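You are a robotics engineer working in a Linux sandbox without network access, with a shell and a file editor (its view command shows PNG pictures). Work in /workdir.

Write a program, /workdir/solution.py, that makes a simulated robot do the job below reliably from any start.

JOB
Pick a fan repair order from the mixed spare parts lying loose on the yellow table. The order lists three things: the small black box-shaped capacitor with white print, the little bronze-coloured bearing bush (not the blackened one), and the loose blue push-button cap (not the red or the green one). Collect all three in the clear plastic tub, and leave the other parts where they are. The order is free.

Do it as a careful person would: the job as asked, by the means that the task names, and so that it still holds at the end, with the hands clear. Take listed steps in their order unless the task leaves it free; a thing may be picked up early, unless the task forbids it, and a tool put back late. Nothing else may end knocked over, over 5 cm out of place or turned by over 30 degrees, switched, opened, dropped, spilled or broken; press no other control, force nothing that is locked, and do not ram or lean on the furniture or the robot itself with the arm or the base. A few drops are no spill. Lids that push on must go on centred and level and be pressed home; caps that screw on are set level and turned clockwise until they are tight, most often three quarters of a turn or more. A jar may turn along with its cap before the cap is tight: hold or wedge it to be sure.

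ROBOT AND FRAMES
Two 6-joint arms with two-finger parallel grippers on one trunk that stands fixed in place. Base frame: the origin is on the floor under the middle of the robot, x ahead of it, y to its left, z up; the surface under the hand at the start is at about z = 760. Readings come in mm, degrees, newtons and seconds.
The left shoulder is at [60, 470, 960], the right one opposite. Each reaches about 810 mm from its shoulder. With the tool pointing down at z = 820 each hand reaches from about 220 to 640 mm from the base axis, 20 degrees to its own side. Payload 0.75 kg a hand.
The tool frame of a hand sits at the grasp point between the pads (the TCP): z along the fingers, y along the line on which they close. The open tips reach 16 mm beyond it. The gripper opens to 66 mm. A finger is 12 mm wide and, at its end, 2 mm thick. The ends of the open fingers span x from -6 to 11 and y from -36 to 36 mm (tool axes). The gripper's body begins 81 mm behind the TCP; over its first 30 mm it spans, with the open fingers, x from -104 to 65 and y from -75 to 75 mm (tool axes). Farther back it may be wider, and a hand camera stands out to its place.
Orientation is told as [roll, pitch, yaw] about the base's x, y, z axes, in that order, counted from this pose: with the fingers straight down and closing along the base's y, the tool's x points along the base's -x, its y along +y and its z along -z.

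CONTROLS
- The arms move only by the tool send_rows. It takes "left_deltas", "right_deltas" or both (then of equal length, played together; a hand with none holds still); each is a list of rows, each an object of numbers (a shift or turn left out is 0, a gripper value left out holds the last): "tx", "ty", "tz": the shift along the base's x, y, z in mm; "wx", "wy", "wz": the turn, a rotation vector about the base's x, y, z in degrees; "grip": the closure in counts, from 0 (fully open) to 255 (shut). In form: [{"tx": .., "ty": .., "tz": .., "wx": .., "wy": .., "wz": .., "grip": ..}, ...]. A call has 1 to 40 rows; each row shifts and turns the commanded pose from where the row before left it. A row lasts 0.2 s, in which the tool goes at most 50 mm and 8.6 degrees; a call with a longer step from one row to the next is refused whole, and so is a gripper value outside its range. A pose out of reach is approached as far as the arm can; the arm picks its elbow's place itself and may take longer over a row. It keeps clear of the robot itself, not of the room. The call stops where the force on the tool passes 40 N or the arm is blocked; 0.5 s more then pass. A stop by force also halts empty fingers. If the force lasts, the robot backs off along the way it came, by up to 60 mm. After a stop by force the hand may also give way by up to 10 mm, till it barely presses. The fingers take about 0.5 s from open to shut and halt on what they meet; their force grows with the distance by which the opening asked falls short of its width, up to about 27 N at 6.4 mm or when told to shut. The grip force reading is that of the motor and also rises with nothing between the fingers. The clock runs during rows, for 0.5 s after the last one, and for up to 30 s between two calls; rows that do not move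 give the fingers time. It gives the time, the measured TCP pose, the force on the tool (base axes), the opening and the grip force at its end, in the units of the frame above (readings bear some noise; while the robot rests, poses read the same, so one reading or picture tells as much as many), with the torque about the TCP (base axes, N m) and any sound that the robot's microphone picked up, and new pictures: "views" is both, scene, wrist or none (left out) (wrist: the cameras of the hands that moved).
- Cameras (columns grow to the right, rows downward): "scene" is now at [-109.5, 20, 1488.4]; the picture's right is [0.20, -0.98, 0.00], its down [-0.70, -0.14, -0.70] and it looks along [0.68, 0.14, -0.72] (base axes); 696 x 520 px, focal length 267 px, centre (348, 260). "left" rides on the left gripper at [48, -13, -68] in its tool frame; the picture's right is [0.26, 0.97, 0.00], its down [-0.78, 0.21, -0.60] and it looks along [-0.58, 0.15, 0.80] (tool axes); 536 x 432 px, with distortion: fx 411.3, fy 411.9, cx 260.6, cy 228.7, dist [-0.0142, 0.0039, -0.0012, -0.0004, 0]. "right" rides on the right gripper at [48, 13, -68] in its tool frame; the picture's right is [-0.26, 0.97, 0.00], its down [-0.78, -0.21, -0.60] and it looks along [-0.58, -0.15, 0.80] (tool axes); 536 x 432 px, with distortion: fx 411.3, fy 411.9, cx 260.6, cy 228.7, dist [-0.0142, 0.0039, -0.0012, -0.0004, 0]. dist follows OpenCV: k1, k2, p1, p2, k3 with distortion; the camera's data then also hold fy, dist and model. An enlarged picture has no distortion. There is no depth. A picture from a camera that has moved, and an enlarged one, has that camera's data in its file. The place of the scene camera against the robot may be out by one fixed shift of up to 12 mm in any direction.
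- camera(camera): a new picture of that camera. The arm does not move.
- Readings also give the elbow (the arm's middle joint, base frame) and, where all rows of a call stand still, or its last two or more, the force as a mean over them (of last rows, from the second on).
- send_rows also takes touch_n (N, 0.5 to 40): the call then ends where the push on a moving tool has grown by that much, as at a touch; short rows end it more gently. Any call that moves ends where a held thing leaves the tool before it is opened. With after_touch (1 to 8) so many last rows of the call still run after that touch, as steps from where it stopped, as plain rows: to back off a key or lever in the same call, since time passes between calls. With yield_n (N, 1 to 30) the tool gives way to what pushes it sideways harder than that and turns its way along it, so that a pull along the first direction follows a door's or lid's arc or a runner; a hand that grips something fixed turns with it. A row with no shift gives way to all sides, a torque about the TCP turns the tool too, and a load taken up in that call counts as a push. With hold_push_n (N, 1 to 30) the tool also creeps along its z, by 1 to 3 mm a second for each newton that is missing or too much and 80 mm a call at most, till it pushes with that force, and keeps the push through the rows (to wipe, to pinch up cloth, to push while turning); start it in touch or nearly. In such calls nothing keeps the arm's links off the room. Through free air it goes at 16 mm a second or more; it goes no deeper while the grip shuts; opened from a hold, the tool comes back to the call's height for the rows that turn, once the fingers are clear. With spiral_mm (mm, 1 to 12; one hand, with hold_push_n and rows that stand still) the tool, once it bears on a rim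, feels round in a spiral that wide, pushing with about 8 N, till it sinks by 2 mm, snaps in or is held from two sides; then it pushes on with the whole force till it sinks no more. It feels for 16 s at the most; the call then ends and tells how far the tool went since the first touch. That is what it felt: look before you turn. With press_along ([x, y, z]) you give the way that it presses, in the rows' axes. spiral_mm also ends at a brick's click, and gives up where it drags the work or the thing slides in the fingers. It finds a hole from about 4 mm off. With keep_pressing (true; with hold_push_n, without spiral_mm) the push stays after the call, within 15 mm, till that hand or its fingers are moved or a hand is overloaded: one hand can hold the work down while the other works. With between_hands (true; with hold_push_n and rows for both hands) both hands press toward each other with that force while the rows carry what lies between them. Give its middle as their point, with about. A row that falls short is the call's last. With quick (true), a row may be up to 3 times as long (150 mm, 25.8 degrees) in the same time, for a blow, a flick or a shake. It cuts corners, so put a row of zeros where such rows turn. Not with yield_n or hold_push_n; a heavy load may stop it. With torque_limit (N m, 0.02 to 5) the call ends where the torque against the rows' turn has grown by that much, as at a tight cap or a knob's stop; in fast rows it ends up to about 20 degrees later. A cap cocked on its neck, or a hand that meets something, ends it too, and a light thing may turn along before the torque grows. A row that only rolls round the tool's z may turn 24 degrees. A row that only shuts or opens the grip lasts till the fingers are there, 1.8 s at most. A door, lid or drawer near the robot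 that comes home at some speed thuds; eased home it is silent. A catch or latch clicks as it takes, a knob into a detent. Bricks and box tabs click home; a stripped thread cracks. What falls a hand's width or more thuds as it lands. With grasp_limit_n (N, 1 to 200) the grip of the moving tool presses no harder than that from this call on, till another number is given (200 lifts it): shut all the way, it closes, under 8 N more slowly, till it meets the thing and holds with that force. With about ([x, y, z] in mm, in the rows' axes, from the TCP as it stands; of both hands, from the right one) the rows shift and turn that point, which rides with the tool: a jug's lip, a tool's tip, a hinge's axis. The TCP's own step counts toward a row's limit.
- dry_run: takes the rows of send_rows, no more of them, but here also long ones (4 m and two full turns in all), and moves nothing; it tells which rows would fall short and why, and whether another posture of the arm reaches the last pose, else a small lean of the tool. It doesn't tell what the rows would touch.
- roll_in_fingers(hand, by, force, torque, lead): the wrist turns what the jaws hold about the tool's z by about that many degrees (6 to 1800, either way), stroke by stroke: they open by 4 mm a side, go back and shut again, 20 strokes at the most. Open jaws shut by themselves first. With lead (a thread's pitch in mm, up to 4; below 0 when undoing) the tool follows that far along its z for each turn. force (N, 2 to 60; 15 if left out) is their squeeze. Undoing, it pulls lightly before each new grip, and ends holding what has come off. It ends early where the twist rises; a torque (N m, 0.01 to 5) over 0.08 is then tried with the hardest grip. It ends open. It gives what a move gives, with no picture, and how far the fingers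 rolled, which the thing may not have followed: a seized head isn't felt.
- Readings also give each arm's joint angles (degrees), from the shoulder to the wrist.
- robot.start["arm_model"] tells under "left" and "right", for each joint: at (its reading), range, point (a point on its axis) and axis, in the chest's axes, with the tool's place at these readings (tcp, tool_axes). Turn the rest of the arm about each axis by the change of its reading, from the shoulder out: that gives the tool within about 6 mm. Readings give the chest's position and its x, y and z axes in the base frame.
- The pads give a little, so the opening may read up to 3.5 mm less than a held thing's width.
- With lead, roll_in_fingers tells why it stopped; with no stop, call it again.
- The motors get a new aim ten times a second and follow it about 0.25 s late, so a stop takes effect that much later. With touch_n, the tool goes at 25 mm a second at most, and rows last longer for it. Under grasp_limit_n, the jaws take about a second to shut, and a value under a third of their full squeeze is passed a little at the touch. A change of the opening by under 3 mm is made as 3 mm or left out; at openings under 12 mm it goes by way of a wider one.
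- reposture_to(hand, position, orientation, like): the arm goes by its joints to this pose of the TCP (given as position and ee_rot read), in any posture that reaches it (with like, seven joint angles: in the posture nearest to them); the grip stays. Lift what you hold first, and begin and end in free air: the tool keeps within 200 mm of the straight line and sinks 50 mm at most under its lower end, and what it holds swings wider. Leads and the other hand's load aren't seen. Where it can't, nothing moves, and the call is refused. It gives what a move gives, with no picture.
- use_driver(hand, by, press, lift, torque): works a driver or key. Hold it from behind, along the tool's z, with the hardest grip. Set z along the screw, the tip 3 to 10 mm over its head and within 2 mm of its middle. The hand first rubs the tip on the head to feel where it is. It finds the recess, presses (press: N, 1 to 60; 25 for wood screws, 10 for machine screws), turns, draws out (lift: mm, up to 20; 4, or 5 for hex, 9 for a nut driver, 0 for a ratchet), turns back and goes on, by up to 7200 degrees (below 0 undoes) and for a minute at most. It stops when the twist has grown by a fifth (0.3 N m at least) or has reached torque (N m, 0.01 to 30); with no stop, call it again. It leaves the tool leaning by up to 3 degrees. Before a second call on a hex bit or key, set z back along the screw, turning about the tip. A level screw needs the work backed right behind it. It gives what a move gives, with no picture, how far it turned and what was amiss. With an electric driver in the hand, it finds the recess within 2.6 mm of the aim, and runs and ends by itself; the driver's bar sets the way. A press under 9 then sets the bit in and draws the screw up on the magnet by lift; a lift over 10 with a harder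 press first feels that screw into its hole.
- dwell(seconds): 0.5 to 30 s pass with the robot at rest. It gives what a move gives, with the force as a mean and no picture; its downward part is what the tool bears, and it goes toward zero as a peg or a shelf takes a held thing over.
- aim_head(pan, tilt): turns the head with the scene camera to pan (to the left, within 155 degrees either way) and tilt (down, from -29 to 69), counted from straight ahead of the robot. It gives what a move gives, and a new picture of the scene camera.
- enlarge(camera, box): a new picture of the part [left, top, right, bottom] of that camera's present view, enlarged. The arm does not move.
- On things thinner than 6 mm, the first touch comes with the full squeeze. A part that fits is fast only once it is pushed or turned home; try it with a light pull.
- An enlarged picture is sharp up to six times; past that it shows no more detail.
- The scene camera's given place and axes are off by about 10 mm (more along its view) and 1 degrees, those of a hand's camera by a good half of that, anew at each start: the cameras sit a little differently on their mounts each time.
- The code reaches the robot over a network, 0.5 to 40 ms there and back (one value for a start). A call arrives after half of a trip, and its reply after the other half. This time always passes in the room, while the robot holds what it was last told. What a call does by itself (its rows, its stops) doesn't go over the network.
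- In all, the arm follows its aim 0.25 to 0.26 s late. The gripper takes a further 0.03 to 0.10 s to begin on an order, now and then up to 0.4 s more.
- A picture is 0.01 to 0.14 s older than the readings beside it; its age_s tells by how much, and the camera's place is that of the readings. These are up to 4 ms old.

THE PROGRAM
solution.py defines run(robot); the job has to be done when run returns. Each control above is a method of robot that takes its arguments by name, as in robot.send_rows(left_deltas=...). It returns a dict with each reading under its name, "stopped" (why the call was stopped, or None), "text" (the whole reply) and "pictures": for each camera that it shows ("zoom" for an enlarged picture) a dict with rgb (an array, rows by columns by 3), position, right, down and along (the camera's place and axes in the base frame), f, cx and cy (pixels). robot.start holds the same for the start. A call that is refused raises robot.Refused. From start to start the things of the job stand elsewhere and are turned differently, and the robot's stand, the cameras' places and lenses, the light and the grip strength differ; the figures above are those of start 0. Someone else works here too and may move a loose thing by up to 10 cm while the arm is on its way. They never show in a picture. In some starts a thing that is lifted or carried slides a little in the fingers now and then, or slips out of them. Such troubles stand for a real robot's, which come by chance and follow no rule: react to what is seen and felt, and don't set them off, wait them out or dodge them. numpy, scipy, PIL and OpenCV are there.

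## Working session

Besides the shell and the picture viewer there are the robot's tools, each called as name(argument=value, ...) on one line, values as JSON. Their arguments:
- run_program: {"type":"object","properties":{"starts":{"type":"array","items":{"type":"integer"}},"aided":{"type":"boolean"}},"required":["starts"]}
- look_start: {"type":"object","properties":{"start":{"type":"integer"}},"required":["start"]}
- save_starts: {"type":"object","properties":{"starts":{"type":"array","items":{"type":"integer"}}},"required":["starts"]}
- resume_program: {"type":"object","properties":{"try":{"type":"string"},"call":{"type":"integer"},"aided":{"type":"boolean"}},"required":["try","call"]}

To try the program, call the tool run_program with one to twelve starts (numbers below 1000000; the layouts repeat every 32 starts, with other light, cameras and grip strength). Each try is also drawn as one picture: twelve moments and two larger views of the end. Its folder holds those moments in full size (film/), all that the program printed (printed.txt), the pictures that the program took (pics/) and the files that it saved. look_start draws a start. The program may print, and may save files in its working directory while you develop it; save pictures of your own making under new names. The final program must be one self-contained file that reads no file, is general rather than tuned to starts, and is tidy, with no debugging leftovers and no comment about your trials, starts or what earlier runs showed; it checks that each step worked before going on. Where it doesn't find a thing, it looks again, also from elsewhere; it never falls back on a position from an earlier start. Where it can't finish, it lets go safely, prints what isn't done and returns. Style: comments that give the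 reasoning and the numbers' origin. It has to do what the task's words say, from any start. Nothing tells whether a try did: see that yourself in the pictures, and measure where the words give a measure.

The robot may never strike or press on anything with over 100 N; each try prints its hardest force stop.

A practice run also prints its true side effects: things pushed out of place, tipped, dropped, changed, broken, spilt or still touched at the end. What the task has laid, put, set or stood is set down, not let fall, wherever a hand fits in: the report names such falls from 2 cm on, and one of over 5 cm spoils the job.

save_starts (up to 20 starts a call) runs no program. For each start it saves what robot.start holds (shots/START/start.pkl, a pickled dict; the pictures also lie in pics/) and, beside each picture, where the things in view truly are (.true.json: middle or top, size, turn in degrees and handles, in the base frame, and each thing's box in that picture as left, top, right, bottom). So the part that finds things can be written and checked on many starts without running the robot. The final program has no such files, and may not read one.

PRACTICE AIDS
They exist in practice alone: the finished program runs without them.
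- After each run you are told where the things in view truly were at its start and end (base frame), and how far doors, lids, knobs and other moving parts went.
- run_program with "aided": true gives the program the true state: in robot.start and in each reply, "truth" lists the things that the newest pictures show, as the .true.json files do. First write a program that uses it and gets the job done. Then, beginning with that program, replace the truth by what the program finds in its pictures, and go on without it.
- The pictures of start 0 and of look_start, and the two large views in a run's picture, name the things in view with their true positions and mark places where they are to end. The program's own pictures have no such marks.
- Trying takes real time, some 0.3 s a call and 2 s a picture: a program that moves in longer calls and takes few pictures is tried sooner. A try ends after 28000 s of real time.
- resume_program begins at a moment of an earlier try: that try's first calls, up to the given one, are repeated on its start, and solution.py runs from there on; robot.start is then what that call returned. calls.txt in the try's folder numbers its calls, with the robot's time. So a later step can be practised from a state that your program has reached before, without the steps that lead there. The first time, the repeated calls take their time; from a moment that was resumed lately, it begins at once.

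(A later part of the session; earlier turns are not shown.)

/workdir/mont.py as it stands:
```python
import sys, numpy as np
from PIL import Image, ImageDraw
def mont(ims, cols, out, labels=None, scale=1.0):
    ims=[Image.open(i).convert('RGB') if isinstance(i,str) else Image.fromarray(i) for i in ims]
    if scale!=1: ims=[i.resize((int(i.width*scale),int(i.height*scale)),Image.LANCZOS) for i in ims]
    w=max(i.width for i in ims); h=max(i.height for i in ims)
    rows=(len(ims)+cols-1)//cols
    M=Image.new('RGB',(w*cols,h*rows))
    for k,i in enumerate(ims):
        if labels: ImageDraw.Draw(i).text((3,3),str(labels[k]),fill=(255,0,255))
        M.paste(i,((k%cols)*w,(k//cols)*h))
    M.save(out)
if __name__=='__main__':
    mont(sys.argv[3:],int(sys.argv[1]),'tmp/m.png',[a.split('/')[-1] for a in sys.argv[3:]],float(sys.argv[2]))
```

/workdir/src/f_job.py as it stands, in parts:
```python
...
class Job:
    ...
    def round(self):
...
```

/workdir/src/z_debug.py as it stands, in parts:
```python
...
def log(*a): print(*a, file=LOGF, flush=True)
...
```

```bash
cd /workdir && cat src/f_job.py src/z_debug.py
```

```text
ORDER = ("capacitor", "bronze bush", "blue cap")
CARRY = 58.0
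SQUEEZE_N = 15.0
RELAY_COST = 25.0
ROUNDS = 16


def hover(plan, goal, height):
    back = max(0.0, height - 25) * (np.tan(np.radians(plan.lean)) + 0.3)
    return goal + height * UP - back * heading(plan.yaw)


class Job:
    def __init__(self, robot):
        self.robot = robot
        self.arms = [Arm(robot, side) for side in ("left", "right")]
        self.cameras = {arm: HandCamera(robot, arm) for arm in self.arms}
        self.scene = robot.aim_head(pan=0, tilt=52)["pictures"]["scene"]
        self.edge = front_edge(View(self.scene))
        self.things = {}
        self.clutter = np.zeros((0, 4))
        self.offset = np.zeros(3)
        self.busy = self.held = self.plan = None
        self.failed = []

    def tile(self, y):
        corners = np.array([(x, y + side, z) for x in (190, 700) for side in (-240, 240) for z in (TABLE_Z, TABLE_Z + 40)])
        pixels = View(self.scene).project(corners)
        box = np.clip([pixels.min(axis=0), pixels.max(axis=0)], 0, self.scene["rgb"].shape[1::-1]).ravel()
        return View(self.robot.enlarge(camera="scene", box=box.astype(int).tolist())["pictures"]["zoom"])

    def misses_at(self, thing):
        return sum(apart(plan.at, thing.at) < 12 for plan in self.failed if not plan.load)

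    def recognise(self, views):
        things = told_apart(replace(thing, match=thing.match - 0.06 * self.misses_at(thing))
                            for view in views for thing in find_things(view) if thing.at[0] > self.edge - 15)
        tub = find_tub(views, np.array([450, -100, TABLE_Z]), 400, range(0, 180, 4), cell=2, least=0.5)
        tub = find_tub(views, tub.at, 6, tub.yaw + np.arange(-3, 4), cell=1, least=0.5)
        if tub.match > 0.33:
            things["tub"] = tub
        return things

    def survey(self):
        views = [self.tile(y) for y in (-400, -100, 200)]
        self.things = self.recognise(views)
        if self.held:
            return
        if self.unseen():
            self.search()
        grid = np.mgrid[190:760:10, -650:451:10, TABLE_Z:TABLE_Z + 1][..., 0].transpose(1, 2, 0)
        bare = sum(view.sample(grown(view.table, 5), view.project(grid)) for view in views) > 0
        for thing in self.things.values():
            bare |= apart(grid, thing.at) < (110 if thing.name == "tub" else thing.shape.size.sum() / 2)
        self.clutter = np.c_[grid[~bare][:, :2], np.zeros((~bare).sum()), np.full((~bare).sum(), 30)]

    def search(self):
        tub = self.things.get("tub")
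        spots = [np.array([x, y, TABLE_Z]) for y in (-30, -260, -500, 220) for x in (300, 430, 560)]
        for spot in ([tub.at + self.offset] if tub else []) + spots:
            arm = min(self.arms, key=lambda arm: apart(spot, arm.shoulder))
            if arm is not self.busy:
                self.stand_clear()
            self.busy, yaw, away = arm, bearing(arm, spot), apart(spot, arm.shoulder) - 50
            reach = np.clip(away, 220, 530)
            arm.go(arm.shoulder * [1, 1, 0] + reach * heading(yaw) + (TABLE_Z + 170) * UP, yaw,
                   np.degrees(np.arctan2(away - reach, 200)), step=45)
            seen = self.recognise([self.cameras[arm].look()])
            shift = tub.at - seen["tub"].at if tub and "tub" in seen else -self.offset
            for name in self.unseen() & seen.keys():
                self.things[name] = replace(seen[name], at=seen[name].at + shift)
            if not self.unseen():
                break
        self.stand_clear()

    def unseen(self):
        return {*ORDER, "tub"} - self.things.keys()

    def collected(self, name):
        return {name, "tub"} <= self.things.keys() and inside(self.things["tub"], self.things[name].at)

    def missing(self):
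        return [name for name in ORDER if not self.collected(name)]

    def planner(self, name):
        posts, loose = [self.clutter], [np.zeros((0, 4))]
        for other in self.things.keys() - {name}:
            (loose if other in ORDER and self.collected(other) else posts).append(posts_of(self.things[other]))
        return Planner(np.vstack(posts), np.vstack(loose), self.failed)

    def plan_delivery(self, name, width):
        """For each arm: its way into the tub, or None where the other arm had better take over; and the cost."""
        plans = [self.planner(name).into_tub(arm, self.things["tub"], width) for arm in self.arms]
        costs = [plan.cost if plan else np.inf for plan in plans]
        if min(costs) == np.inf:
            raise Trouble("neither hand has room in the tub")
        return {arm: (plan, cost) if cost <= other + RELAY_COST else (None, other + RELAY_COST)
                for arm, plan, cost, other in zip(self.arms, plans, costs, costs[::-1])}

    def sight(self, name, expected, within):
        near = [thing for thing in find_things(self.cameras[self.busy].look(), [name]) if apart(thing.at, expected) < within]
        if not near:
            raise Trouble(f"the {name} is not where it was")
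        return max(near, key=lambda thing: thing.match).at

    def check_surroundings(self, name):
        for other, thing in self.recognise([self.tile(self.plan.at[1])]).items():
            if other != name and thing.match > (0.42 if other == "tub" else 0.85):
                self.things[other] = thing
        if room(self.plan.hand_points(), self.planner(name).posts) < -2:
            raise Trouble(f"something has been put beside the {name}")

    def pick(self, name):
        thing = self.things[name]
        delivery = self.plan_delivery(name, thing.shape.size[0] - 2)
        plans = [self.planner(name).grasp(arm, thing) for arm in self.arms]
        plan = self.plan = min(filter(None, plans), key=lambda plan: plan.cost + delivery[plan.arm][1], default=None)
        if not plan:
            raise Trouble(f"neither hand can get at the {name}")
        arm = self.busy = plan.arm
        arm.go(hover(plan, plan.at + self.offset, 125), plan.yaw, plan.lean, step=45)
        arm.go(hover(plan, plan.at + self.offset, 90), plan.yaw, plan.lean)
        seen = told_apart(find_things(self.cameras[arm].look())).get(name)
        if not seen or apart(seen.at, thing.at + self.offset) > 45:
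            raise Trouble(f"the {name} is not where it was")
        thing.shape, thing.yaw = seen.shape, seen.yaw
        plan = self.plan = self.planner(name).grasp(arm, thing)
        if not plan:
            raise Trouble(f"there is no room for the fingers round the {name}")
        ahead = plan.at - thing.at
        arm.open_to(plan.opening)
        arm.go(hover(plan, seen.at + ahead, 55), plan.yaw, plan.lean)
        at = self.sight(name, seen.at, 15)
        self.check_surroundings(name)
        arm.go(at + ahead + (thing.shape.size[2] + 10) * UP, plan.yaw, plan.lean, step=15)
        for _ in range(3):
            at = self.sight(name, at, 12)
            miss = apart(at + ahead, arm.tip)
            arm.align(at + ahead)
            if miss < 4:
                break
        self.offset = at - thing.at
        if not arm.lower(at + ahead - 14 * UP) or arm.tip[2] > TABLE_Z + 8:
            raise Trouble(f"the fingers did not come down on the table beside the {name}")
        self.grip(name)
        arm.rise(CARRY)

    def grip(self, name):
        arm = self.busy
        arm.send([{"grip": 255}], grasp_limit_n=SQUEEZE_N)
        if not 6 < arm.width < self.plan.opening - 4:
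            arm.open_to(self.plan.opening)
            raise Trouble(f"the fingers did not close on the {name}")
        self.held = name

    def carry(self, at, yaw, lean):
        arm = self.busy
        arm.go(np.r_[at[:2], TABLE_Z + CARRY + 4 + 0.2 * max(lean, arm.lean)], yaw, lean)
        if arm.width < 6:
            raise Trouble(f"the {self.held} has slipped out")

    def sight_tub(self):
        tub = self.things["tub"]
        seen = find_tub([self.cameras[self.busy].look()], tub.at + self.offset, 130, tub.yaw + np.arange(-6, 7, 2), range(-9, 10, 3))
        if seen.match < 0.4 or apart(seen.at, tub.at + self.offset) > 30:
            raise Trouble("the tub is not where it was")
        return (seen.at - tub.at) * [1, 1, 0]

    def deliver(self):
        arm = self.busy
        plan = self.plan = self.plan_delivery(self.held, arm.width)[arm][0] if "tub" in self.things else None
        if not plan:
            return self.put_on_table(self.arms[arm is self.arms[0]].shoulder, 520)
        goal = plan.at + self.offset
        for _ in range(3):
            self.carry(goal, plan.yaw, plan.lean)
            goal = plan.at + self.sight_tub()
            if apart(goal, arm.tip) < 6:
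                break
        self.set_down(goal)

    def put_on_table(self, near, slack):
        arm = self.busy
        plan = self.plan = self.planner(self.held).onto_table(arm, self.things.get("tub"), arm.width, self.edge, near, slack)
        if not plan:
            raise Trouble("there is no free spot on the table")
        self.carry(plan.at + self.offset, plan.yaw, plan.lean)
        self.set_down(plan.at + self.offset)

    def set_down(self, goal):
        arm = self.busy
        arm.align(goal)
        hanging = goal[2] > TABLE_Z + 1
        touched = arm.lower(goal + (4 if hanging else -14) * UP)
        if not (touched or hanging) or arm.tip[2] > max(TABLE_Z + 28, goal[2] + 8):
            raise Trouble(f"the {self.held} did not come down on a floor")
        arm.open_to(arm.width + 9)
        self.held = None

    def stand_clear(self):
        for arm in self.arms:
            if arm is self.busy:
                arm.rise(CARRY)
                arm.go(arm.tip * [0.7, 0.7, 0] + arm.home * [0.3, 0.3, 0] + (TABLE_Z + 170) * UP, arm.yaw, min(arm.lean, 25), step=45)
                arm.go(arm.home, 0, 0, step=45)
            if arm is self.busy or arm.aim is None:
                arm.jump(arm.home)
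                arm.open_to(66)
        self.busy = None

    def make_way(self):
        arm = self.busy
        if not self.held or arm.width < 6:
            self.held = None
            return self.stand_clear()
        arm.rise(CARRY)
        plan = self.planner(self.held).onto_table(arm, None, arm.width, self.edge, np.array([400, arm.tip[1] + 280 * arm.outward, 0]), 0)
        if plan:
            self.carry(plan.at + self.offset, plan.yaw, plan.lean)

    def round(self):
        self.plan = None
        self.make_way()
        self.survey()
        if not self.missing() and not self.held:
            return True
        if not self.held:
            names = [name for name in self.missing() if name in self.things]
            if not names or "tub" not in self.things:
                raise Trouble("cannot see the " + " and the ".join(sorted(self.unseen())))
            self.pick(min(names, key=lambda name: self.misses_at(self.things[name])))
        self.deliver()
        return False

    def give_up(self):
        if self.held and self.busy.width > 6:
            self.busy.rise(CARRY)
            self.put_on_table(self.busy.tip, 0)
        self.stand_clear()


def run(robot):
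    job = Job(robot)
    for _ in range(ROUNDS):
        try:
            if job.round():
                print("All three parts are in the tub.")
                return
        except Trouble as trouble:
            print("Looking again:", trouble)
            job.failed += [job.plan] if job.plan else []
    for _ in range(3):
        try:
            job.give_up()
            break
        except Trouble as trouble:
            print("While letting go:", trouble)
    print("Not done. Not seen in the tub:", ", ".join(job.missing()))


# ---- debugging wrappers ----
import pickle, time
np.set_printoptions(precision=1, suppress=True, linewidth=200)
LOGF = open('log.txt', 'w'); COUNT = [0]; STATE = {}
def log(*a): print(*a, file=LOGF, flush=True)
def overlay(v, found, tub=None):
    im = np.clip(v.rgb, 0, 255).astype(np.uint8).copy()
    im[v.hidden] = im[v.hidden] // 2 + np.array([0, 0, 60], np.uint8)
    for t in found:
        h = silhouette(v, t.shape.points, t.at, t.yaw); cv2.polylines(im, [np.round(h * 16).astype(np.int32)], True, (255, 0, 255), 1, cv2.LINE_AA, 4)
        cv2.putText(im, f'{t.name[:7]} {t.match:.2f}', tuple((h.max(0) + [-30, 12]).astype(int).tolist()), 0, .45, (255, 255, 255), 1, cv2.LINE_AA)
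    if tub is not None:
        for p in v.project(placed(np.vstack(TUB_LINES), tub.at, tub.yaw))[::3]:
            if abs(p).max() < 2000: cv2.circle(im, tuple(p.round().astype(int).tolist()), 1, (255, 0, 0), -1)
        cv2.putText(im, f'tub {tub.match:.2f} {tub.at[2]-761:.0f}', (5, 30), 0, .5, (255, 255, 255), 1, cv2.LINE_AA)
    return im
def save(im, tag):
    COUNT[0] += 1; cv2.imwrite(f'o{COUNT[0]:03d}_{tag}.jpg', im[..., ::-1]); return COUNT[0]
def brief(t): return f'{t.name[:7]} {t.at[:2]} y{t.yaw:.0f} m{t.match:.2f}' + ('' if t.shape is None or t.shape is KINDS[t.name][1][0] else ' ODD')
_ft = find_things
def find_things(view, names=KINDS):
    f = _ft(view, names); g = sorted(f, key=lambda t: -t.match); g = [t for i, t in enumerate(g) if all(apart(t.at, o.at) > 12 for o in g[:i])]
    n = save(overlay(view, g), 'w' if view.hidden.any() else 's')
    if view.hidden.any(): log(f'   #{n}', [brief(t) for t in g])
    return f
_rc = Job.recognise
def rc(self, views):
    t = _rc(self, views); log(f'   rec #{COUNT[0]}', [brief(x) for x in t.values()]); return t
Job.recognise = rc
def dump(v, n, **k): pickle.dump(dict(png=cv2.imencode('.png', np.uint8(v.rgb))[1], hidden=np.packbits(v.hidden), position=v.position, axes=v.axes, focal=v.focal, middle=v.middle, **k), open(f'v{n:03d}.pkl', 'wb'))
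_ot = Arm.open_to
def ot(self, w):
    job = STATE['job']
    if job.held and STATE['stage'] == 'deliver':
        log(f'  STAT release {job.held} z {self.tip[2]:.1f} lean {self.lean:.0f} plan z {job.plan.at[2]:.0f} m{STATE["tub"].match:.2f}')
    _ot(self, w)
Arm.open_to = ot
_st = Job.sight_tub
def st(self):
    r = _st(self); STATE['tub'] = STATE['last']; log('  STAT tubshift', r - self.offset); return r
Job.sight_tub = st
_tb = find_tub
def find_tub(views, middle, reach, *a, **k):
    t = _tb(views, middle, reach, *a, **k)
    if reach < 300 and views[0].hidden.any(): log(f'   tub {t.at} y{t.yaw:.0f} m{t.match:.2f}', '#%d' % save(overlay(views[0], [], t), 't')); dump(views[0], COUNT[0], expected=middle, yaw=t.yaw); STATE['last'] = t
    return t
_rd = Arm.read
def rd(self, reply):
    _rd(self, reply); self.force = np.array(reply[self.side + '_wrist_force']); self.squeeze = reply[self.side + '_grip_force']
Arm.read = rd
def truth(robot, tag):
    if 'truth' in robot.start and STATE.get('stage') in ('deliver', 'grip'):
        T = robot.camera(camera='scene')['truth']; T = T if isinstance(T, list) else T.get('things', T)
        log('     TRUE', tag, [f"{t['name'][:9]} {np.array(t.get('centre', t.get('top')))} y{t.get('yaw')} t{t.get('tilt')}" for t in T if any(k in t['name'] for k in ('tub', 'capacitor', 'blue', 'bush'))])
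def wrap(cls, name):
    f = getattr(cls, name)
    def g(self, *a, **k):
        r = None
        try:
            r = f(self, *a, **k); return r
        finally:
            log(f' {self.side[0]} {name}', *[np.round(x, 1) for x in a], '->', r, self.tip, 'err', (self.tip - a[0]) if a and np.ndim(a[0]) else '', f'w{self.width:.1f} sq{self.squeeze:.1f} F', self.force)
            truth(self.robot, name)
    setattr(cls, name, g)
for n in ('go', 'align', 'lower', 'open_to', 'jump'): wrap(Arm, n)
_send = Arm.send
def send(self, rows, **o):
    try: _send(self, rows, **o)
    finally:
        if len(rows) == 1: log(f'      . {self.tip} w{self.width:.1f} F {self.force} lead {None if self.aim is None else self.aim - self.q}')
Arm.send = send
_ch = Planner.cheapest
def ch(self, *a):
    p = _ch(self, *a)
    log('  plan', p and f'{p.arm.side} c{p.cost:.0f} at {p.at} yaw {p.yaw:.0f} lean {p.lean} open {p.opening:.0f} room {room(p.hand_points(), self.posts):.1f} loose {room(p.hand_points(), self.loose):.1f}'); return p
Planner.cheapest = ch
_cal = HandCamera.calibrate
def cal(self, v):
    _cal(self, v); log('  calib', self.arm.side, self.place, round(self.trust, 2))
HandCamera.calibrate = cal
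_gr = Job.grip
def gr(self, name):
    arm = self.busy; f = sorted(find_things(self.cameras[arm].look(), [name]), key=lambda t: apart(t.at, arm.tip))
    if f: log('  STAT touch', name, f'z {arm.tip[2]:.1f} lean {arm.lean:.0f}', 'off', placed(f[0].at - arm.tip, 0, -arm.yaw)[:2], f'm{f[0].match:.2f}')
    _gr(self, name); log('  STAT width', name, round(arm.width, 1))
Job.grip = gr
def stage(name):
    f = getattr(Job, name)
    def g(self, *a):
        log('==', name, *a); STATE['stage'] = name; STATE['job'] = self
        try: return f(self, *a)
        except Trouble as t: log('!! TROUBLE', name, t); raise
    setattr(Job, name, g)
for n in ('pick', 'deliver', 'survey', 'search', 'make_way', 'put_on_table'): stage(n)
```

```bash
cd /workdir && ls runs | tail -30; cat rep.sh; cat ov.py; cat ends.py; echo; grep -n "TROUBLE" runs/011_start*/log.txt
```

```text
008_start3
008_start4
008_start5
008_start6
008_start7
008_start9
009_start1
009_start2
009_start4
009_start9
010_start1
010_start11
010_start13
010_start16
010_start17
010_start21
010_start28
010_start30
011_start40
011_start42
011_start44
011_start46
011_start47
011_start50
011_start51
011_start52
011_start54
011_start55
011_start56
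011_start57
# rep.sh RUN : short report per start
for d in /workdir/runs/$1_start*; do echo "#### $(basename $d)"; grep -E "STAT (touch|release)|TROUBLE|== (search|put_on)" $d/log.txt | sed -E 's/^ +STAT //' | cut -c1-140; done
import sys,glob
from mont import mont
# ov.py run_start cols scale n n n  (or run_start:n)
d=sys.argv[1]; F=[]
for a in sys.argv[4:]:
    dd,a=a.split(':') if ':' in a else (d,a)
    lo,hi=(a.split('-')*2)[:2]
    for n in range(int(lo),int(hi)+1): F+=glob.glob(f'runs/{dd}/o{n:03d}_*.jpg')
mont(F,int(sys.argv[2]),'tmp/m.png',[f[5:] for f in F],float(sys.argv[3]))
exec(open('lib.py').read())
# ends.py RUN... : last scene tile round the tub for each start
ims=[];names=[]
for r in sys.argv[1:]:
  for d in sorted(glob.glob(f'runs/{r}_start*')):
    V=[View(loadpic(f)) for f in sorted(glob.glob(f'{d}/pics/*zoom.png'))[-3:]]
    t=find_tub(V,np.array([450,-100,761.]),400,range(0,180,6),cell=3,least=.5); c=t.at+20*UP
    v=min(V,key=lambda v:abs(v.project(c)[0]-v.rgb.shape[1]/2))
    ims.append(cv2.resize(cv2.getRectSubPix(np.uint8(v.rgb),(210,160),tuple(v.project(c).tolist())),None,fx=1.6,fy=1.6,interpolation=cv2.INTER_CUBIC)); names.append(d[5:])
mont(ims,4,'tmp/m.png',names)

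runs/011_start40/log.txt:34:!! TROUBLE pick the fingers did not come down on the table beside the capacitor
runs/011_start40/log.txt:60:!! TROUBLE pick the bronze bush is not where it was
runs/011_start54/log.txt:36:!! TROUBLE pick the capacitor is not where it was
runs/011_start54/log.txt:89:!! TROUBLE deliver the tub is not where it was
runs/011_start55/log.txt:115:!! TROUBLE pick the capacitor is not where it was
runs/011_start55/log.txt:348:!! TROUBLE deliver the blue cap did not come down on a floor
runs/011_start55/log.txt:529:!! TROUBLE deliver the capacitor did not come down on a floor
```

```bash
cd /workdir && for s in 40 55; do echo "=== $s"; grep -n -B8 "TROUBLE.*come down" runs/011_start$s/log.txt | cut -c1-220; done
```

```text
=== 40
26- r go [ 348.4 -186.2  786. ] -6.1 0 -> None [ 347.7 -185.   787. ] err [-0.7  1.2  1. ] w55.0 sq0.1 F [-7.5 -6.7  5. ]
27-   #7 ['capacit [ 346.  -185.9] y85 m0.94']
28-      . [ 346.4 -186.   786.9] w55.0 F [-6.  -5.3 -2.3] lead [-0.4 -0.8 -1.   0.4  0.2 -0.5]
29- r align [ 346.  -185.9  761. ] -> None [ 346.4 -186.   786.9] err [ 0.4 -0.1 25.9] w55.0 sq0.1 F [-6.  -5.3 -2.3]
30-      . [ 348.1 -184.7  787.1] w55.0 F [-9.7 -8.3  4.4] lead [-0.3 -0.  -0.8  0.3 -0.3 -0.5]
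31-      . [ 349.9 -184.3  786.1] w55.0 F [-3.6 -1.5  4.4] lead [-0.1  0.2 -0.8  0.3  0.1 -0.3]
32-      . [ 349.9 -184.3  786. ] w55.0 F [-4.3 -3.7 -0.6] lead [-0.1 -0.8 -0.8  0.3  0.1 -0.3]
33- r lower [ 346.  -185.9  747. ] -> True [ 349.9 -184.3  786. ] err [ 4.   1.5 39. ] w55.0 sq0.0 F [-4.3 -3.7 -0.6]
34:!! TROUBLE pick the fingers did not come down on the table beside the capacitor
=== 55
340-      . [512.7  35.1 825.3] w13.1 F [ 3.1 -4.7  4.7] lead [-0.1 -0.1 -0.7 -0.   0.2  0.2]
341-      . [512.7  35.7 823.3] w13.1 F [-5.2  3.9  3.5] lead [-0.   0.  -0.8 -0.   0.5  0.3]
342-      . [511.1  36.  818.8] w13.1 F [-12.8  10.9   2.5] lead [-0.  -0.2 -0.7 -0.3  0.1  0.2]
343-      . [511.3  36.8 814.9] w13.1 F [-9.8  8.2  3.4] lead [ 0.  -0.3 -0.7 -0.3 -0.2  0.3]
344-      . [512.6  36.1 814.8] w13.1 F [-3.7  4.4  4.1] lead [ 0.1 -0.2 -0.6 -0.  -0.2  0.3]
345-      . [513.4  35.6 814.7] w13.1 F [ 3.3 -2.7  5.4] lead [ 0.1  0.1 -0.9 -0.1  0.4  0.3]
346-      . [512.9  36.  814.3] w13.1 F [ 8.2 -8.   2.1] lead [ 0.1 -0.9 -0.8 -0.1  0.2  0.3]
347- l lower [510.6  36.  747. ] -> True [512.9  36.  814.3] err [ 2.3 -0.1 67.3] w13.1 sq14.3 F [ 8.2 -8.   2.1]
348:!! TROUBLE deliver the blue cap did not come down on a floor
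--
521-      . [505.3  50.2 824. ] w36.0 F [-0.5  1.6  0.5] lead [ 0.3 -0.8 -1.2  0.1  0.2  0.3]
522-      . [503.4  48.  823.9] w36.0 F [ 2.  -1.6 -0.9] lead [ 0.3 -0.8 -1.1  0.1  0.6  0.2]
523-      . [501.4  48.6 822.5] w36.0 F [ 3.1 -2.  -0.9] lead [ 0.3 -0.8 -1.3 -0.1  0.8  0.2]
524- l align [502.2  48.8 761. ] -> None [501.4  48.6 822.5] err [-0.8 -0.2 61.5] w36.0 sq15.7 F [ 3.1 -2.  -0.9]
525-      . [503.   47.  823.8] w36.0 F [-16.2  15.3   1.8] lead [ 0.2 -0.1 -1.   0.2 -0.2  0.1]
526-      . [503.9  46.2 822. ] w36.0 F [-4.   3.6  3. ] lead [ 0.2 -0.  -1.1  0.1  0.4  0.2]
527-      . [503.3  45.9 822. ] w36.0 F [-16.6  16.   -1.8] lead [ 0.1 -0.9 -0.8  0.2 -0.   0.1]
528- l lower [502.2  48.8 747. ] -> True [503.3  45.9 822. ] err [ 1.1 -2.9 75. ] w36.0 sq15.2 F [-16.6  16.   -1.8]
529:!! TROUBLE deliver the capacitor did not come down on a floor
```

```bash
cd /workdir && cat > t13.py <<'EOF'
import re,glob,numpy as np
seqs=[]
for f in sorted(glob.glob('runs/01[01]_start*/log.txt'))+sorted(glob.glob('runs/009_start*/log.txt')):
    cur=[]
    for l in open(f):
        m=re.match(r'\s+\. \[(.*?)\] w(\S+) F \[(.*?)\] lead \[(.*?)\]',l)
        if m:
            cur.append((np.array(m[1].split(),float),float(m[2]),np.array(m[3].split(),float),np.array(m[4].split(),float)))
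        elif 'TRUE' in l: pass
        elif re.match(r' [lr] lower',l):
            seqs.append((f,l,cur)); cur=[]
        else: cur=[]
print(len(seqs))
for f,l,c in seqs[:60]:
    if '-> True' not in l: continue
    c=c[:-1]
    print(f[5:17],len(c),'r%.0f'%np.hypot(c[-1][0][0]-60,abs(c[-1][0][1])-470),' | '.join('%.1f F%.1f L%.1f'%(p[2],F[2],L[1]) for p,w,F,L in c[-5:]))
EOF
python3 t13.py
```

```text
161
010_start1/l 10 r524 771.5 F4.8 L-0.4 | 768.0 F4.6 L-0.4 | 765.6 F4.8 L-0.3 | 763.3 F6.9 L-0.3 | 763.3 F10.1 L-0.0
010_start1/l 23 r488 768.8 F5.4 L-0.3 | 767.2 F4.6 L-0.2 | 765.2 F7.3 L-0.2 | 765.1 F8.7 L0.1 | 764.5 F9.6 L0.3
010_start1/l 7 r488 771.5 F5.5 L-0.6 | 766.8 F5.0 L-0.3 | 763.2 F3.8 L-0.5 | 761.5 F7.1 L-0.2 | 761.4 F10.1 L0.1
010_start1/l 12 r664 780.5 F4.3 L-0.4 | 776.8 F5.4 L-0.3 | 775.3 F6.0 L-0.2 | 775.4 F6.9 L-0.4 | 774.5 F7.6 L-0.2
010_start1/l 11 r413 767.4 F5.5 L-0.1 | 765.8 F5.9 L0.0 | 762.6 F6.1 L-0.1 | 760.3 F7.4 L-0.0 | 760.2 F13.4 L0.3
010_start1/l 20 r653 777.7 F3.6 L-0.1 | 771.3 F3.2 L-0.6 | 768.1 F5.2 L-0.1 | 766.7 F7.1 L-0.0 | 766.7 F6.9 L0.1
010_start1/l 12 r532 767.2 F4.2 L-0.3 | 764.1 F4.1 L-0.3 | 760.8 F5.5 L-0.4 | 760.7 F9.0 L-0.1 | 760.6 F12.7 L0.2
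010_start11/ 11 r547 765.5 F5.4 L-0.2 | 763.3 F5.1 L-0.1 | 761.2 F6.5 L-0.1 | 761.1 F9.0 L0.2 | 761.0 F12.3 L0.5
010_start11/ 22 r645 775.1 F2.7 L-0.4 | 773.9 F5.5 L-0.2 | 772.3 F7.3 L-0.1 | 772.3 F7.7 L0.1 | 772.4 F8.6 L0.3
010_start11/ 9 r409 768.4 F5.5 L-0.2 | 765.6 F6.2 L-0.2 | 764.0 F5.8 L-0.0 | 760.7 F6.1 L-0.2 | 760.4 F12.3 L0.1
010_start11/ 15 r616 771.8 F3.3 L-0.6 | 768.9 F3.4 L-0.4 | 766.3 F6.0 L-0.3 | 766.3 F5.2 L-0.1 | 766.5 F8.4 L0.1
010_start11/ 13 r388 768.4 F4.9 L-0.0 | 765.9 F5.4 L-0.0 | 763.4 F5.6 L-0.1 | 760.8 F5.3 L-0.0 | 760.3 F11.3 L0.2
010_start11/ 15 r636 776.7 F5.2 L-0.5 | 771.4 F4.6 L-0.5 | 768.5 F4.1 L-0.4 | 768.5 F7.2 L-0.0 | 768.3 F10.6 L0.2
010_start13/ 12 r431 768.7 F5.4 L-0.0 | 764.4 F2.7 L-0.3 | 762.1 F4.0 L-0.3 | 761.5 F5.0 L-0.0 | 761.3 F8.0 L0.2
010_start13/ 19 r561 767.7 F2.7 L-0.6 | 766.3 F4.6 L-0.2 | 765.2 F7.7 L-0.1 | 764.7 F7.2 L-0.1 | 764.4 F9.1 L0.1
010_start13/ 9 r565 767.4 F5.4 L-0.3 | 763.3 F4.8 L-0.4 | 760.8 F4.2 L-0.3 | 760.0 F9.3 L-0.2 | 760.0 F10.4 L0.1
010_start13/ 15 r603 788.1 F3.3 L-0.7 | 783.7 F5.5 L-0.4 | 780.6 F6.0 L-0.0 | 774.0 F1.5 L-0.8 | 773.5 F8.6 L-0.0
010_start13/ 11 r477 767.0 F4.9 L-0.0 | 763.5 F4.7 L-0.1 | 759.9 F6.2 L-0.3 | 759.8 F8.9 L-0.0 | 759.8 F14.7 L0.2
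010_start13/ 20 r664 773.6 F2.7 L0.1 | 772.1 F5.0 L-0.2 | 769.3 F3.9 L-0.3 | 769.2 F4.5 L-0.1 | 768.0 F5.2 L0.1
010_start13/ 14 r519 765.5 F5.4 L-0.1 | 762.7 F4.9 L-0.2 | 759.9 F4.4 L-0.2 | 759.8 F7.3 L0.1 | 759.7 F12.1 L0.3
010_start13/ 20 r642 773.9 F5.1 L-0.3 | 770.5 F4.7 L-0.5 | 766.9 F5.9 L-0.2 | 766.8 F6.9 L-0.0 | 766.8 F9.9 L0.2
010_start16/ 9 r505 767.9 F4.2 L-0.5 | 766.3 F4.7 L-0.2 | 761.7 F4.3 L-0.4 | 760.1 F8.0 L-0.2 | 760.0 F11.2 L0.1
010_start16/ 15 r631 775.6 F3.9 L-0.5 | 772.6 F3.8 L-0.3 | 770.5 F3.6 L-0.2 | 769.0 F4.8 L-0.4 | 768.9 F8.4 L-0.1
010_start16/ 9 r495 768.8 F5.4 L-0.2 | 766.1 F5.2 L-0.2 | 764.5 F4.7 L-0.1 | 761.8 F6.4 L-0.2 | 761.7 F10.9 L0.1
010_start16/ 21 r663 778.1 F5.1 L-0.2 | 773.7 F6.0 L-0.4 | 771.2 F6.3 L-0.3 | 771.1 F8.2 L-0.1 | 770.8 F8.4 L-0.0
010_start16/ 10 r484 768.0 F5.4 L-0.4 | 766.2 F4.6 L-0.3 | 763.0 F5.9 L-0.4 | 763.3 F7.6 L-0.1 | 763.3 F10.7 L0.1
010_start17/ 13 r419 767.6 F5.5 L0.0 | 764.5 F5.2 L-0.1 | 761.8 F5.1 L-0.1 | 760.7 F5.9 L0.1 | 760.4 F11.1 L0.4
010_start17/ 8 r643 790.5 F3.0 L-0.8 | 784.6 F4.0 L-0.6 | 776.4 F4.8 L-0.8 | 768.4 F5.2 L-0.8 | 768.0 F8.7 L0.0
010_start17/ 11 r454 766.0 F5.6 L-0.2 | 763.5 F3.5 L-0.2 | 762.4 F4.9 L-0.0 | 759.8 F7.0 L-0.0 | 759.8 F11.3 L0.3
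010_start17/ 16 r625 770.6 F5.7 L-0.4 | 767.8 F4.8 L-0.2 | 763.9 F5.8 L-0.3 | 763.6 F7.6 L-0.1 | 763.1 F8.9 L0.0
010_start17/ 14 r420 766.4 F5.2 L-0.0 | 762.8 F5.1 L-0.1 | 760.4 F4.9 L-0.2 | 759.5 F10.7 L0.1 | 759.5 F15.4 L0.4
010_start21/ 11 r454 769.7 F3.9 L-0.3 | 768.2 F4.9 L-0.2 | 767.1 F4.9 L-0.0 | 763.4 F6.4 L-0.1 | 763.4 F10.9 L0.2
010_start21/ 22 r537 769.7 F4.0 L-0.3 | 767.7 F5.3 L-0.3 | 765.1 F3.9 L-0.3 | 764.4 F7.8 L-0.0 | 764.3 F8.6 L0.2
010_start21/ 11 r538 767.5 F5.4 L-0.3 | 762.8 F4.8 L-0.5 | 761.7 F5.4 L-0.2 | 761.2 F8.4 L-0.0 | 761.2 F9.4 L0.2
010_start21/ 21 r586 771.2 F4.6 L-0.4 | 767.8 F4.9 L-0.4 | 766.2 F5.0 L-0.2 | 766.1 F7.6 L-0.0 | 765.7 F9.7 L0.2
010_start21/ 11 r426 765.9 F3.6 L-0.2 | 763.5 F5.1 L-0.1 | 760.9 F4.7 L-0.2 | 759.7 F8.3 L0.0 | 759.6 F13.0 L0.3
010_start21/ 20 r622 771.6 F3.7 L-0.5 | 768.8 F4.4 L-0.4 | 765.8 F4.6 L-0.4 | 765.9 F7.1 L-0.1 | 765.9 F7.8 L0.0
010_start21/ 13 r512 766.0 F3.7 L-0.3 | 764.1 F4.4 L-0.2 | 761.4 F4.4 L-0.2 | 759.2 F6.0 L-0.2 | 759.1 F10.1 L0.1
010_start21/ 22 r648 774.1 F4.7 L-0.3 | 770.9 F5.9 L-0.4 | 767.4 F4.7 L-0.4 | 767.0 F7.7 L-0.1 | 766.9 F8.5 L0.0
010_start28/ 6 r543 773.2 F4.4 L-0.4 | 767.4 F3.6 L-0.6 | 763.4 F5.1 L-0.5 | 761.9 F8.6 L-0.2 | 761.9 F11.2 L0.1
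010_start28/ 16 r604 778.7 F2.7 L-0.4 | 774.1 F3.0 L-0.6 | 769.1 F3.9 L-0.6 | 768.7 F6.4 L-0.1 | 768.6 F8.0 L0.1
010_start28/ 7 r525 771.4 F3.8 L-0.4 | 767.8 F2.6 L-0.5 | 764.2 F3.2 L-0.4 | 762.1 F5.4 L-0.2 | 762.0 F9.5 L0.1
010_start28/ 21 r547 770.5 F3.1 L-0.4 | 766.0 F4.4 L-0.5 | 764.2 F4.1 L-0.2 | 763.9 F8.6 L0.1 | 763.9 F10.7 L0.3
010_start28/ 6 r550 772.2 F3.6 L-0.4 | 767.1 F4.7 L-0.6 | 765.0 F4.6 L-0.2 | 762.7 F6.0 L-0.2 | 762.7 F9.4 L0.1
010_start28/ 12 r661 788.4 F4.1 L-0.2 | 782.6 F3.4 L-0.5 | 775.3 F3.3 L-0.8 | 771.5 F6.1 L-0.5 | 771.3 F8.2 L-0.1
010_start28/ 7 r564 773.3 F4.5 L-0.7 | 771.4 F4.1 L-0.4 | 765.2 F3.2 L-0.5 | 762.7 F6.8 L-0.2 | 762.6 F9.7 L0.0
010_start28/ 17 r638 780.0 F3.7 L-0.5 | 775.3 F4.4 L-0.5 | 769.4 F4.1 L-0.7 | 769.1 F6.8 L-0.1 | 769.0 F8.0 L0.1
010_start30/ 10 r496 769.1 F3.9 L-0.4 | 765.9 F4.1 L-0.4 | 763.6 F4.1 L-0.2 | 760.5 F5.0 L-0.3 | 760.5 F9.3 L-0.0
010_start30/ 13 r698 784.4 F4.7 L-0.8 | 778.0 F4.9 L-0.7 | 772.2 F6.7 L-0.5 | 772.2 F7.6 L-0.2 | 772.2 F8.0 L-0.1
010_start30/ 9 r518 770.9 F5.4 L-0.2 | 768.1 F4.3 L-0.2 | 762.9 F3.8 L-0.4 | 761.6 F7.8 L-0.2 | 761.6 F11.7 L0.1
010_start30/ 15 r639 769.1 F6.2 L-0.4 | 765.6 F4.4 L-0.4 | 763.9 F5.4 L-0.2 | 763.0 F7.0 L0.0 | 762.7 F8.7 L0.1
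010_start30/ 10 r537 769.3 F5.4 L-0.4 | 767.4 F4.2 L-0.2 | 763.1 F5.1 L-0.5 | 761.8 F7.4 L-0.1 | 761.7 F11.3 L0.2
010_start30/ 20 r640 781.2 F3.3 L-0.4 | 776.7 F3.9 L-0.5 | 775.0 F4.6 L-0.2 | 774.0 F6.8 L-0.2 | 774.1 F7.3 L0.0
011_start40/ 2 r407 787.1 F4.4 L-0.0 | 786.1 F4.4 L0.2
011_start40/ 9 r569 768.4 F3.4 L-0.3 | 766.6 F4.6 L-0.2 | 764.1 F4.4 L-0.2 | 761.2 F5.9 L-0.2 | 761.2 F9.3 L0.0
011_start40/ 22 r535 773.2 F3.6 L-0.4 | 769.6 F3.9 L-0.5 | 766.6 F4.2 L-0.3 | 762.2 F5.2 L-0.5 | 762.0 F9.5 L-0.1
011_start40/ 7 r535 766.8 F4.5 L-0.4 | 762.8 F4.4 L-0.4 | 760.1 F3.3 L-0.3 | 759.1 F6.0 L-0.2 | 759.1 F9.2 L0.1
```

```bash
cd /workdir && cat >> t13.py <<'EOF'
print('-----')
from collections import defaultdict
free=defaultdict(list); cont=defaultdict(list)
for f,l,c in seqs:
    if '-> True' in l: c=c[:-1]
    z=np.array([p[2] for p,w,F,L in c]); Fz=np.array([F[2] for p,w,F,L in c]); L=np.array([L[1] for p,w,F,L in c])
    false=z[-1]>785
    st=0
    for i in range(1,len(z)):
        st=st+1 if z[i-1]-z[i]<0.7 else 0
        pushed=Fz[i]-np.median(np.r_[5,Fz[:i]])
        (free if z[i]>z[-1]+2.5 or false else cont)[st].append((pushed,Fz[i],L[i]))
for k in sorted(free): a=np.array(free[k]); print('free',k,len(a),'pushed',np.percentile(a[:,0],[50,90,99,100]).round(1),'F',np.percentile(a[:,1],[50,90,99,100]).round(1),'L',a[:,2].max())
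for k in sorted(cont): a=np.array(cont[k]); print('cont',k,len(a),'pushed',np.percentile(a[:,0],[0,5,25,50]).round(1),'F',np.percentile(a[:,1],[0,5,25,50]).round(1))
EOF
python3 t13.py | sed -n '/-----/,$p'; sed -n 1,95p runs/011_start54/log.txt | grep -v '^      \.' | cut -c1-260
```

```text
-----
free 0 1700 pushed [0.1 1.2 2.2 3.8] F [4.4 5.5 6.7 7.9] L 0.3
free 1 23 pushed [0.8 1.9 2.6 2.7] F [4.8 5.5 5.6 5.6] L -0.0
free 2 1 pushed [1.6 1.6 1.6 1.6] F [5.4 5.4 5.4 5.4] L 0.1
cont 0 239 pushed [-2.3 -0.7  0.1  1. ] F [1.5 3.8 4.6 5.4]
cont 1 151 pushed [0.9 1.8 3.1 4.5] F [4.5 6.2 7.6 8.9]
cont 2 65 pushed [1.8 2.7 3.8 4.5] F [5.7 7.3 8.  8.9]
  calib left [ 44.2 -11.6 -70.3] 0.86
  calib right [ 46.5  18.8 -60.9] 0.86
== make_way
 l jump [330. 400. 990.] -> None [330.7 398.9 983.3] err [ 0.7 -1.1 -6.7] w65.9 sq0.1 F [13.4 -4.   4.9]
 l open_to 66 -> None [330.4 399.3 983. ] err  w65.9 sq0.3 F [13.9 -5.2  3.5]
 r jump [ 330. -400.  990.] -> None [ 330.3 -399.3  983.6] err [ 0.3  0.7 -6.4] w65.9 sq0.1 F [12.8  4.4  3.8]
 r open_to 66 -> None [ 329.8 -399.5  983.1] err  w65.9 sq0.1 F [12.9  4.5  3.6]
== survey
   rec #3 ['capacit [ 377.1 -339.6] y90 m1.02', 'red cap [ 253.2 -171.1] y0 m0.96', 'green c [ 396.9 -290.1] y0 m0.95', 'knob [ 392.7 -400.9] y0 m0.95', 'blue ca [ 251.5 -127.6] y0 m0.94', 'guard n [422.4 154. ] y0 m0.94', 'bronze  [344.4 193. ] y0 m0.88', 'bl
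== pick capacitor
  plan left c45 at [419.3 -93.4 774. ] yaw -57 lean 30 open 44 room 9.6 loose 50.0
  plan right c4 at [ 412.7 -128.6  761. ] yaw 44 lean 0 open 44 room 12.4 loose 50.0
  plan None
  plan right c18 at [ 377.1 -339.6  761. ] yaw 90 lean 0 open 61 room 25.8 loose 50.0
 r go [ 377.2 -369.6  886. ] 90.2 0 -> None [ 377.1 -370.3  886.5] err [-0.  -0.7  0.5] w65.9 sq0.0 F [-11.2  -4.6   0.4]
 r go [ 377.1 -359.1  851. ] 90.2 0 -> None [ 377.6 -359.8  851.7] err [ 0.5 -0.7  0.7] w65.9 sq0.1 F [ 3.3 -0.2  6.7]
  calib right [ 46.5  18.8 -60.9] 0.86
   #4 ['capacit [ 371.2 -347.9] y94 m0.99', 'green c [ 385.6 -298.7] y0 m0.86']
  plan right c18 at [ 377.1 -339.6  761. ] yaw 94 lean 0 open 61 room 23.6 loose 50.0
 r open_to 61.0 -> None [ 376.7 -359.6  849.7] err  w61.0 sq0.2 F [2.6 0.1 5.7]
 r go [ 371.8 -356.9  816. ] 93.9 0 -> None [ 373.8 -356.5  816.6] err [2.  0.4 0.6] w61.0 sq0.0 F [3.1 0.9 6.5]
  calib right [ 46.5  19.  -60.9] 0.91
   #5 ['capacit [ 372.4 -344.6] y93 m0.69', 'capacit [ 369.6 -357.1] y105 m0.68 ODD']
   rec #6 ['capacit [ 376.9 -342.4] y87 m1.00', 'green c [ 396.9 -290.2] y0 m0.95', 'blue ca [ 251.5 -127.5] y0 m0.93', 'red cap [ 253.4 -171.1] y0 m0.92', 'tub [ 415. -111.] y17 m0.65']
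 r go [ 372.4 -344.6  786. ] 93.9 0 -> None [ 373.4 -344.8  786.8] err [ 1.  -0.1  0.8] w61.0 sq0.0 F [ 3.1 -0.3  6.2]
   #7 ['capacit [ 371.  -355.4] y100 m0.58 ODD', 'capacit [ 371.8 -340.5] y104 m0.57']
 r align [ 371.  -355.4  761. ] -> None [ 370.6 -355.1  784.7] err [-0.4  0.3 23.7] w61.0 sq0.1 F [ 6.1  1.  -1.3]
   #8 []
!! TROUBLE pick the capacitor is not where it was
== make_way
 r go [ 370.6 -355.1  819. ] 92.4 -0.5 -> None [ 371.9 -354.8  818.8] err [ 1.3  0.3 -0.2] w61.0 sq0.1 F [-1.7 -0.6 -9.8]
 r go [ 359.3 -368.4  931. ] 92.6 -0.5 -> None [ 360.2 -369.   931.1] err [ 0.9 -0.6  0.1] w61.0 sq0.0 F [-0.5  0.5 -8.4]
 r go [ 330. -400.  990.] 0 0 -> None [ 330.5 -399.7  990.6] err [0.5 0.3 0.6] w61.0 sq0.0 F [ 0.1  0.4 -8.7]
 r jump [ 330. -400.  990.] -> None [ 329.4 -400.1  990.8] err [-0.6 -0.1  0.8] w61.0 sq0.0 F [0.9 0.8 7.2]
 r open_to 66 -> None [ 329.5 -400.2  989.6] err  w65.9 sq0.2 F [-1.7 -0.5  4.6]
== survey
   rec #11 ['red cap [ 253.2 -171.2] y0 m0.96', 'green c [ 396.8 -290.2] y0 m0.96', 'capacit [ 377.1 -339.6] y91 m0.96', 'knob [ 392.6 -400.9] y0 m0.94', 'guard n [422.3 154.1] y0 m0.94', 'blue ca [ 251.3 -127.8] y0 m0.93', 'bronze  [344.5 192.9] y0 m0.88', 'b
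== pick bronze bush
  plan left c36 at [399.5 -82.4 761. ] yaw -58 lean 20 open 22 room 6.7 loose 50.0
  plan right c3 at [ 414.9 -136.3  761. ] yaw 43 lean 0 open 22 room 15.8 loose 50.0
  plan left c0 at [344.5 192.9 761. ] yaw -44 lean 0 open 33 room 32.0 loose 50.0
  plan None
 l go [323.  213.9 886. ] -44.2 0 -> None [324.  213.5 887. ] err [ 1.  -0.4  1. ] w65.9 sq0.1 F [-11.2  10.1  -0.3]
 l go [330.5 206.5 851. ] -44.2 0 -> None [330.6 205.2 851.4] err [ 0.1 -1.3  0.4] w65.9 sq0.0 F [ 2.8 -2.7  6.6]
  calib left [ 44.3 -11.5 -70.4] 0.98
   #12 ['blacken [280.3 142.2] y0 m0.90', 'bronze  [354.8 203.7] y0 m0.90', 'guard n [429.7 167.8] y0 m0.88']
  plan left c0 at [344.5 192.9 761. ] yaw -44 lean 0 open 33 room 32.0 loose 50.0
 l open_to 33.0 -> None [329.8 205.5 849.2] err  w33.0 sq0.1 F [-1.9  1.8  3.9]
 l go [348.4 210.  816. ] -44.2 0 -> None [349.5 208.3 815.9] err [ 1.1 -1.6 -0.1] w33.0 sq0.0 F [-11.    9.7   2.9]
   #13 ['bronze  [355.1 200.7] y0 m0.93']
   rec #14 ['bronze  [344.6 192.8] y0 m0.90', 'blacken [267.1 131.8] y0 m0.81', 'tub [391. -88.] y109 m0.42']
 l go [355.1 200.7 782. ] -44.2 0 -> None [355.9 200.1 782.7] err [ 0.7 -0.5  0.7] w33.0 sq0.1 F [-10.1  10.7   4.6]
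   #15 ['bronze  [356.  198.4] y0 m0.95']
 l align [356.  198.4 761. ] -> None [355.8 197.5 782.9] err [-0.1 -1.  21.9] w33.0 sq0.1 F [-4.4  5.2  0.7]
 l lower [356.  198.4 747. ] -> True [358.2 196.7 759.6] err [ 2.3 -1.8 12.6] w32.9 sq0.1 F [-5.9  3.9  1.3]
   #16 ['bronze  [356.4 197.2] y0 m0.96']
  STAT touch bronze bush z 759.6 lean 1 off [-1.7 -0.8] m0.96
  STAT width bronze bush 13.7
 l go [358.7 196.7 819. ] -44.1 0.6 -> None [359.1 196.5 818.2] err [ 0.4 -0.2 -0.8] w13.7 sq14.5 F [ -1.4   1.2 -10.5]
== deliver
  plan left c21 at [368.3 -95.8 761. ] yaw -61 lean 25 open 23 room 7.1 loose 50.0
  plan right c2 at [431.4 -82.5 761. ] yaw 21 lean 0 open 23 room 12.9 loose 50.0
 l go [379.8 -90.3 828. ] -61.4 25 -> None [380.1 -89.1 825.6] err [ 0.3  1.2 -2.4] w13.7 sq14.4 F [-14.2  25.    0.1]
   tub [434.  -79.5 770. ] y107 m0.46 #17
!! TROUBLE deliver the tub is not where it was
== make_way
  plan left c5 at [359. 225. 761.] yaw -39 lean 0 open 23 room 39.8 loose 50.0
 l go [370.5 230.5 827.9] -39.3 0 -> None [370.8 229.5 826.4] err [ 0.3 -1.  -1.5] w13.7 sq14.1 F [11.8 -9.9 -7. ]
== survey
   rec #20 ['capacit [ 376.9 -339.7] y90 m0.96', 'red cap [ 253.4 -171.2] y0 m0.95', 'green c [ 396.9 -290.2] y0 m0.95', 'guard n [422.5 154.4] y0 m0.95', 'knob [ 392.8 -401. ] y0 m0.94', 'blue ca [ 251.5 -127.8] y0 m0.93', 'blacken [267.1 131.6] y0 m0.79', 't
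== deliver
```

```bash
cd /workdir && python3 ov.py 011_start54 3 0.9 4 5 7 8 14 17
```

```text
(no output)
```

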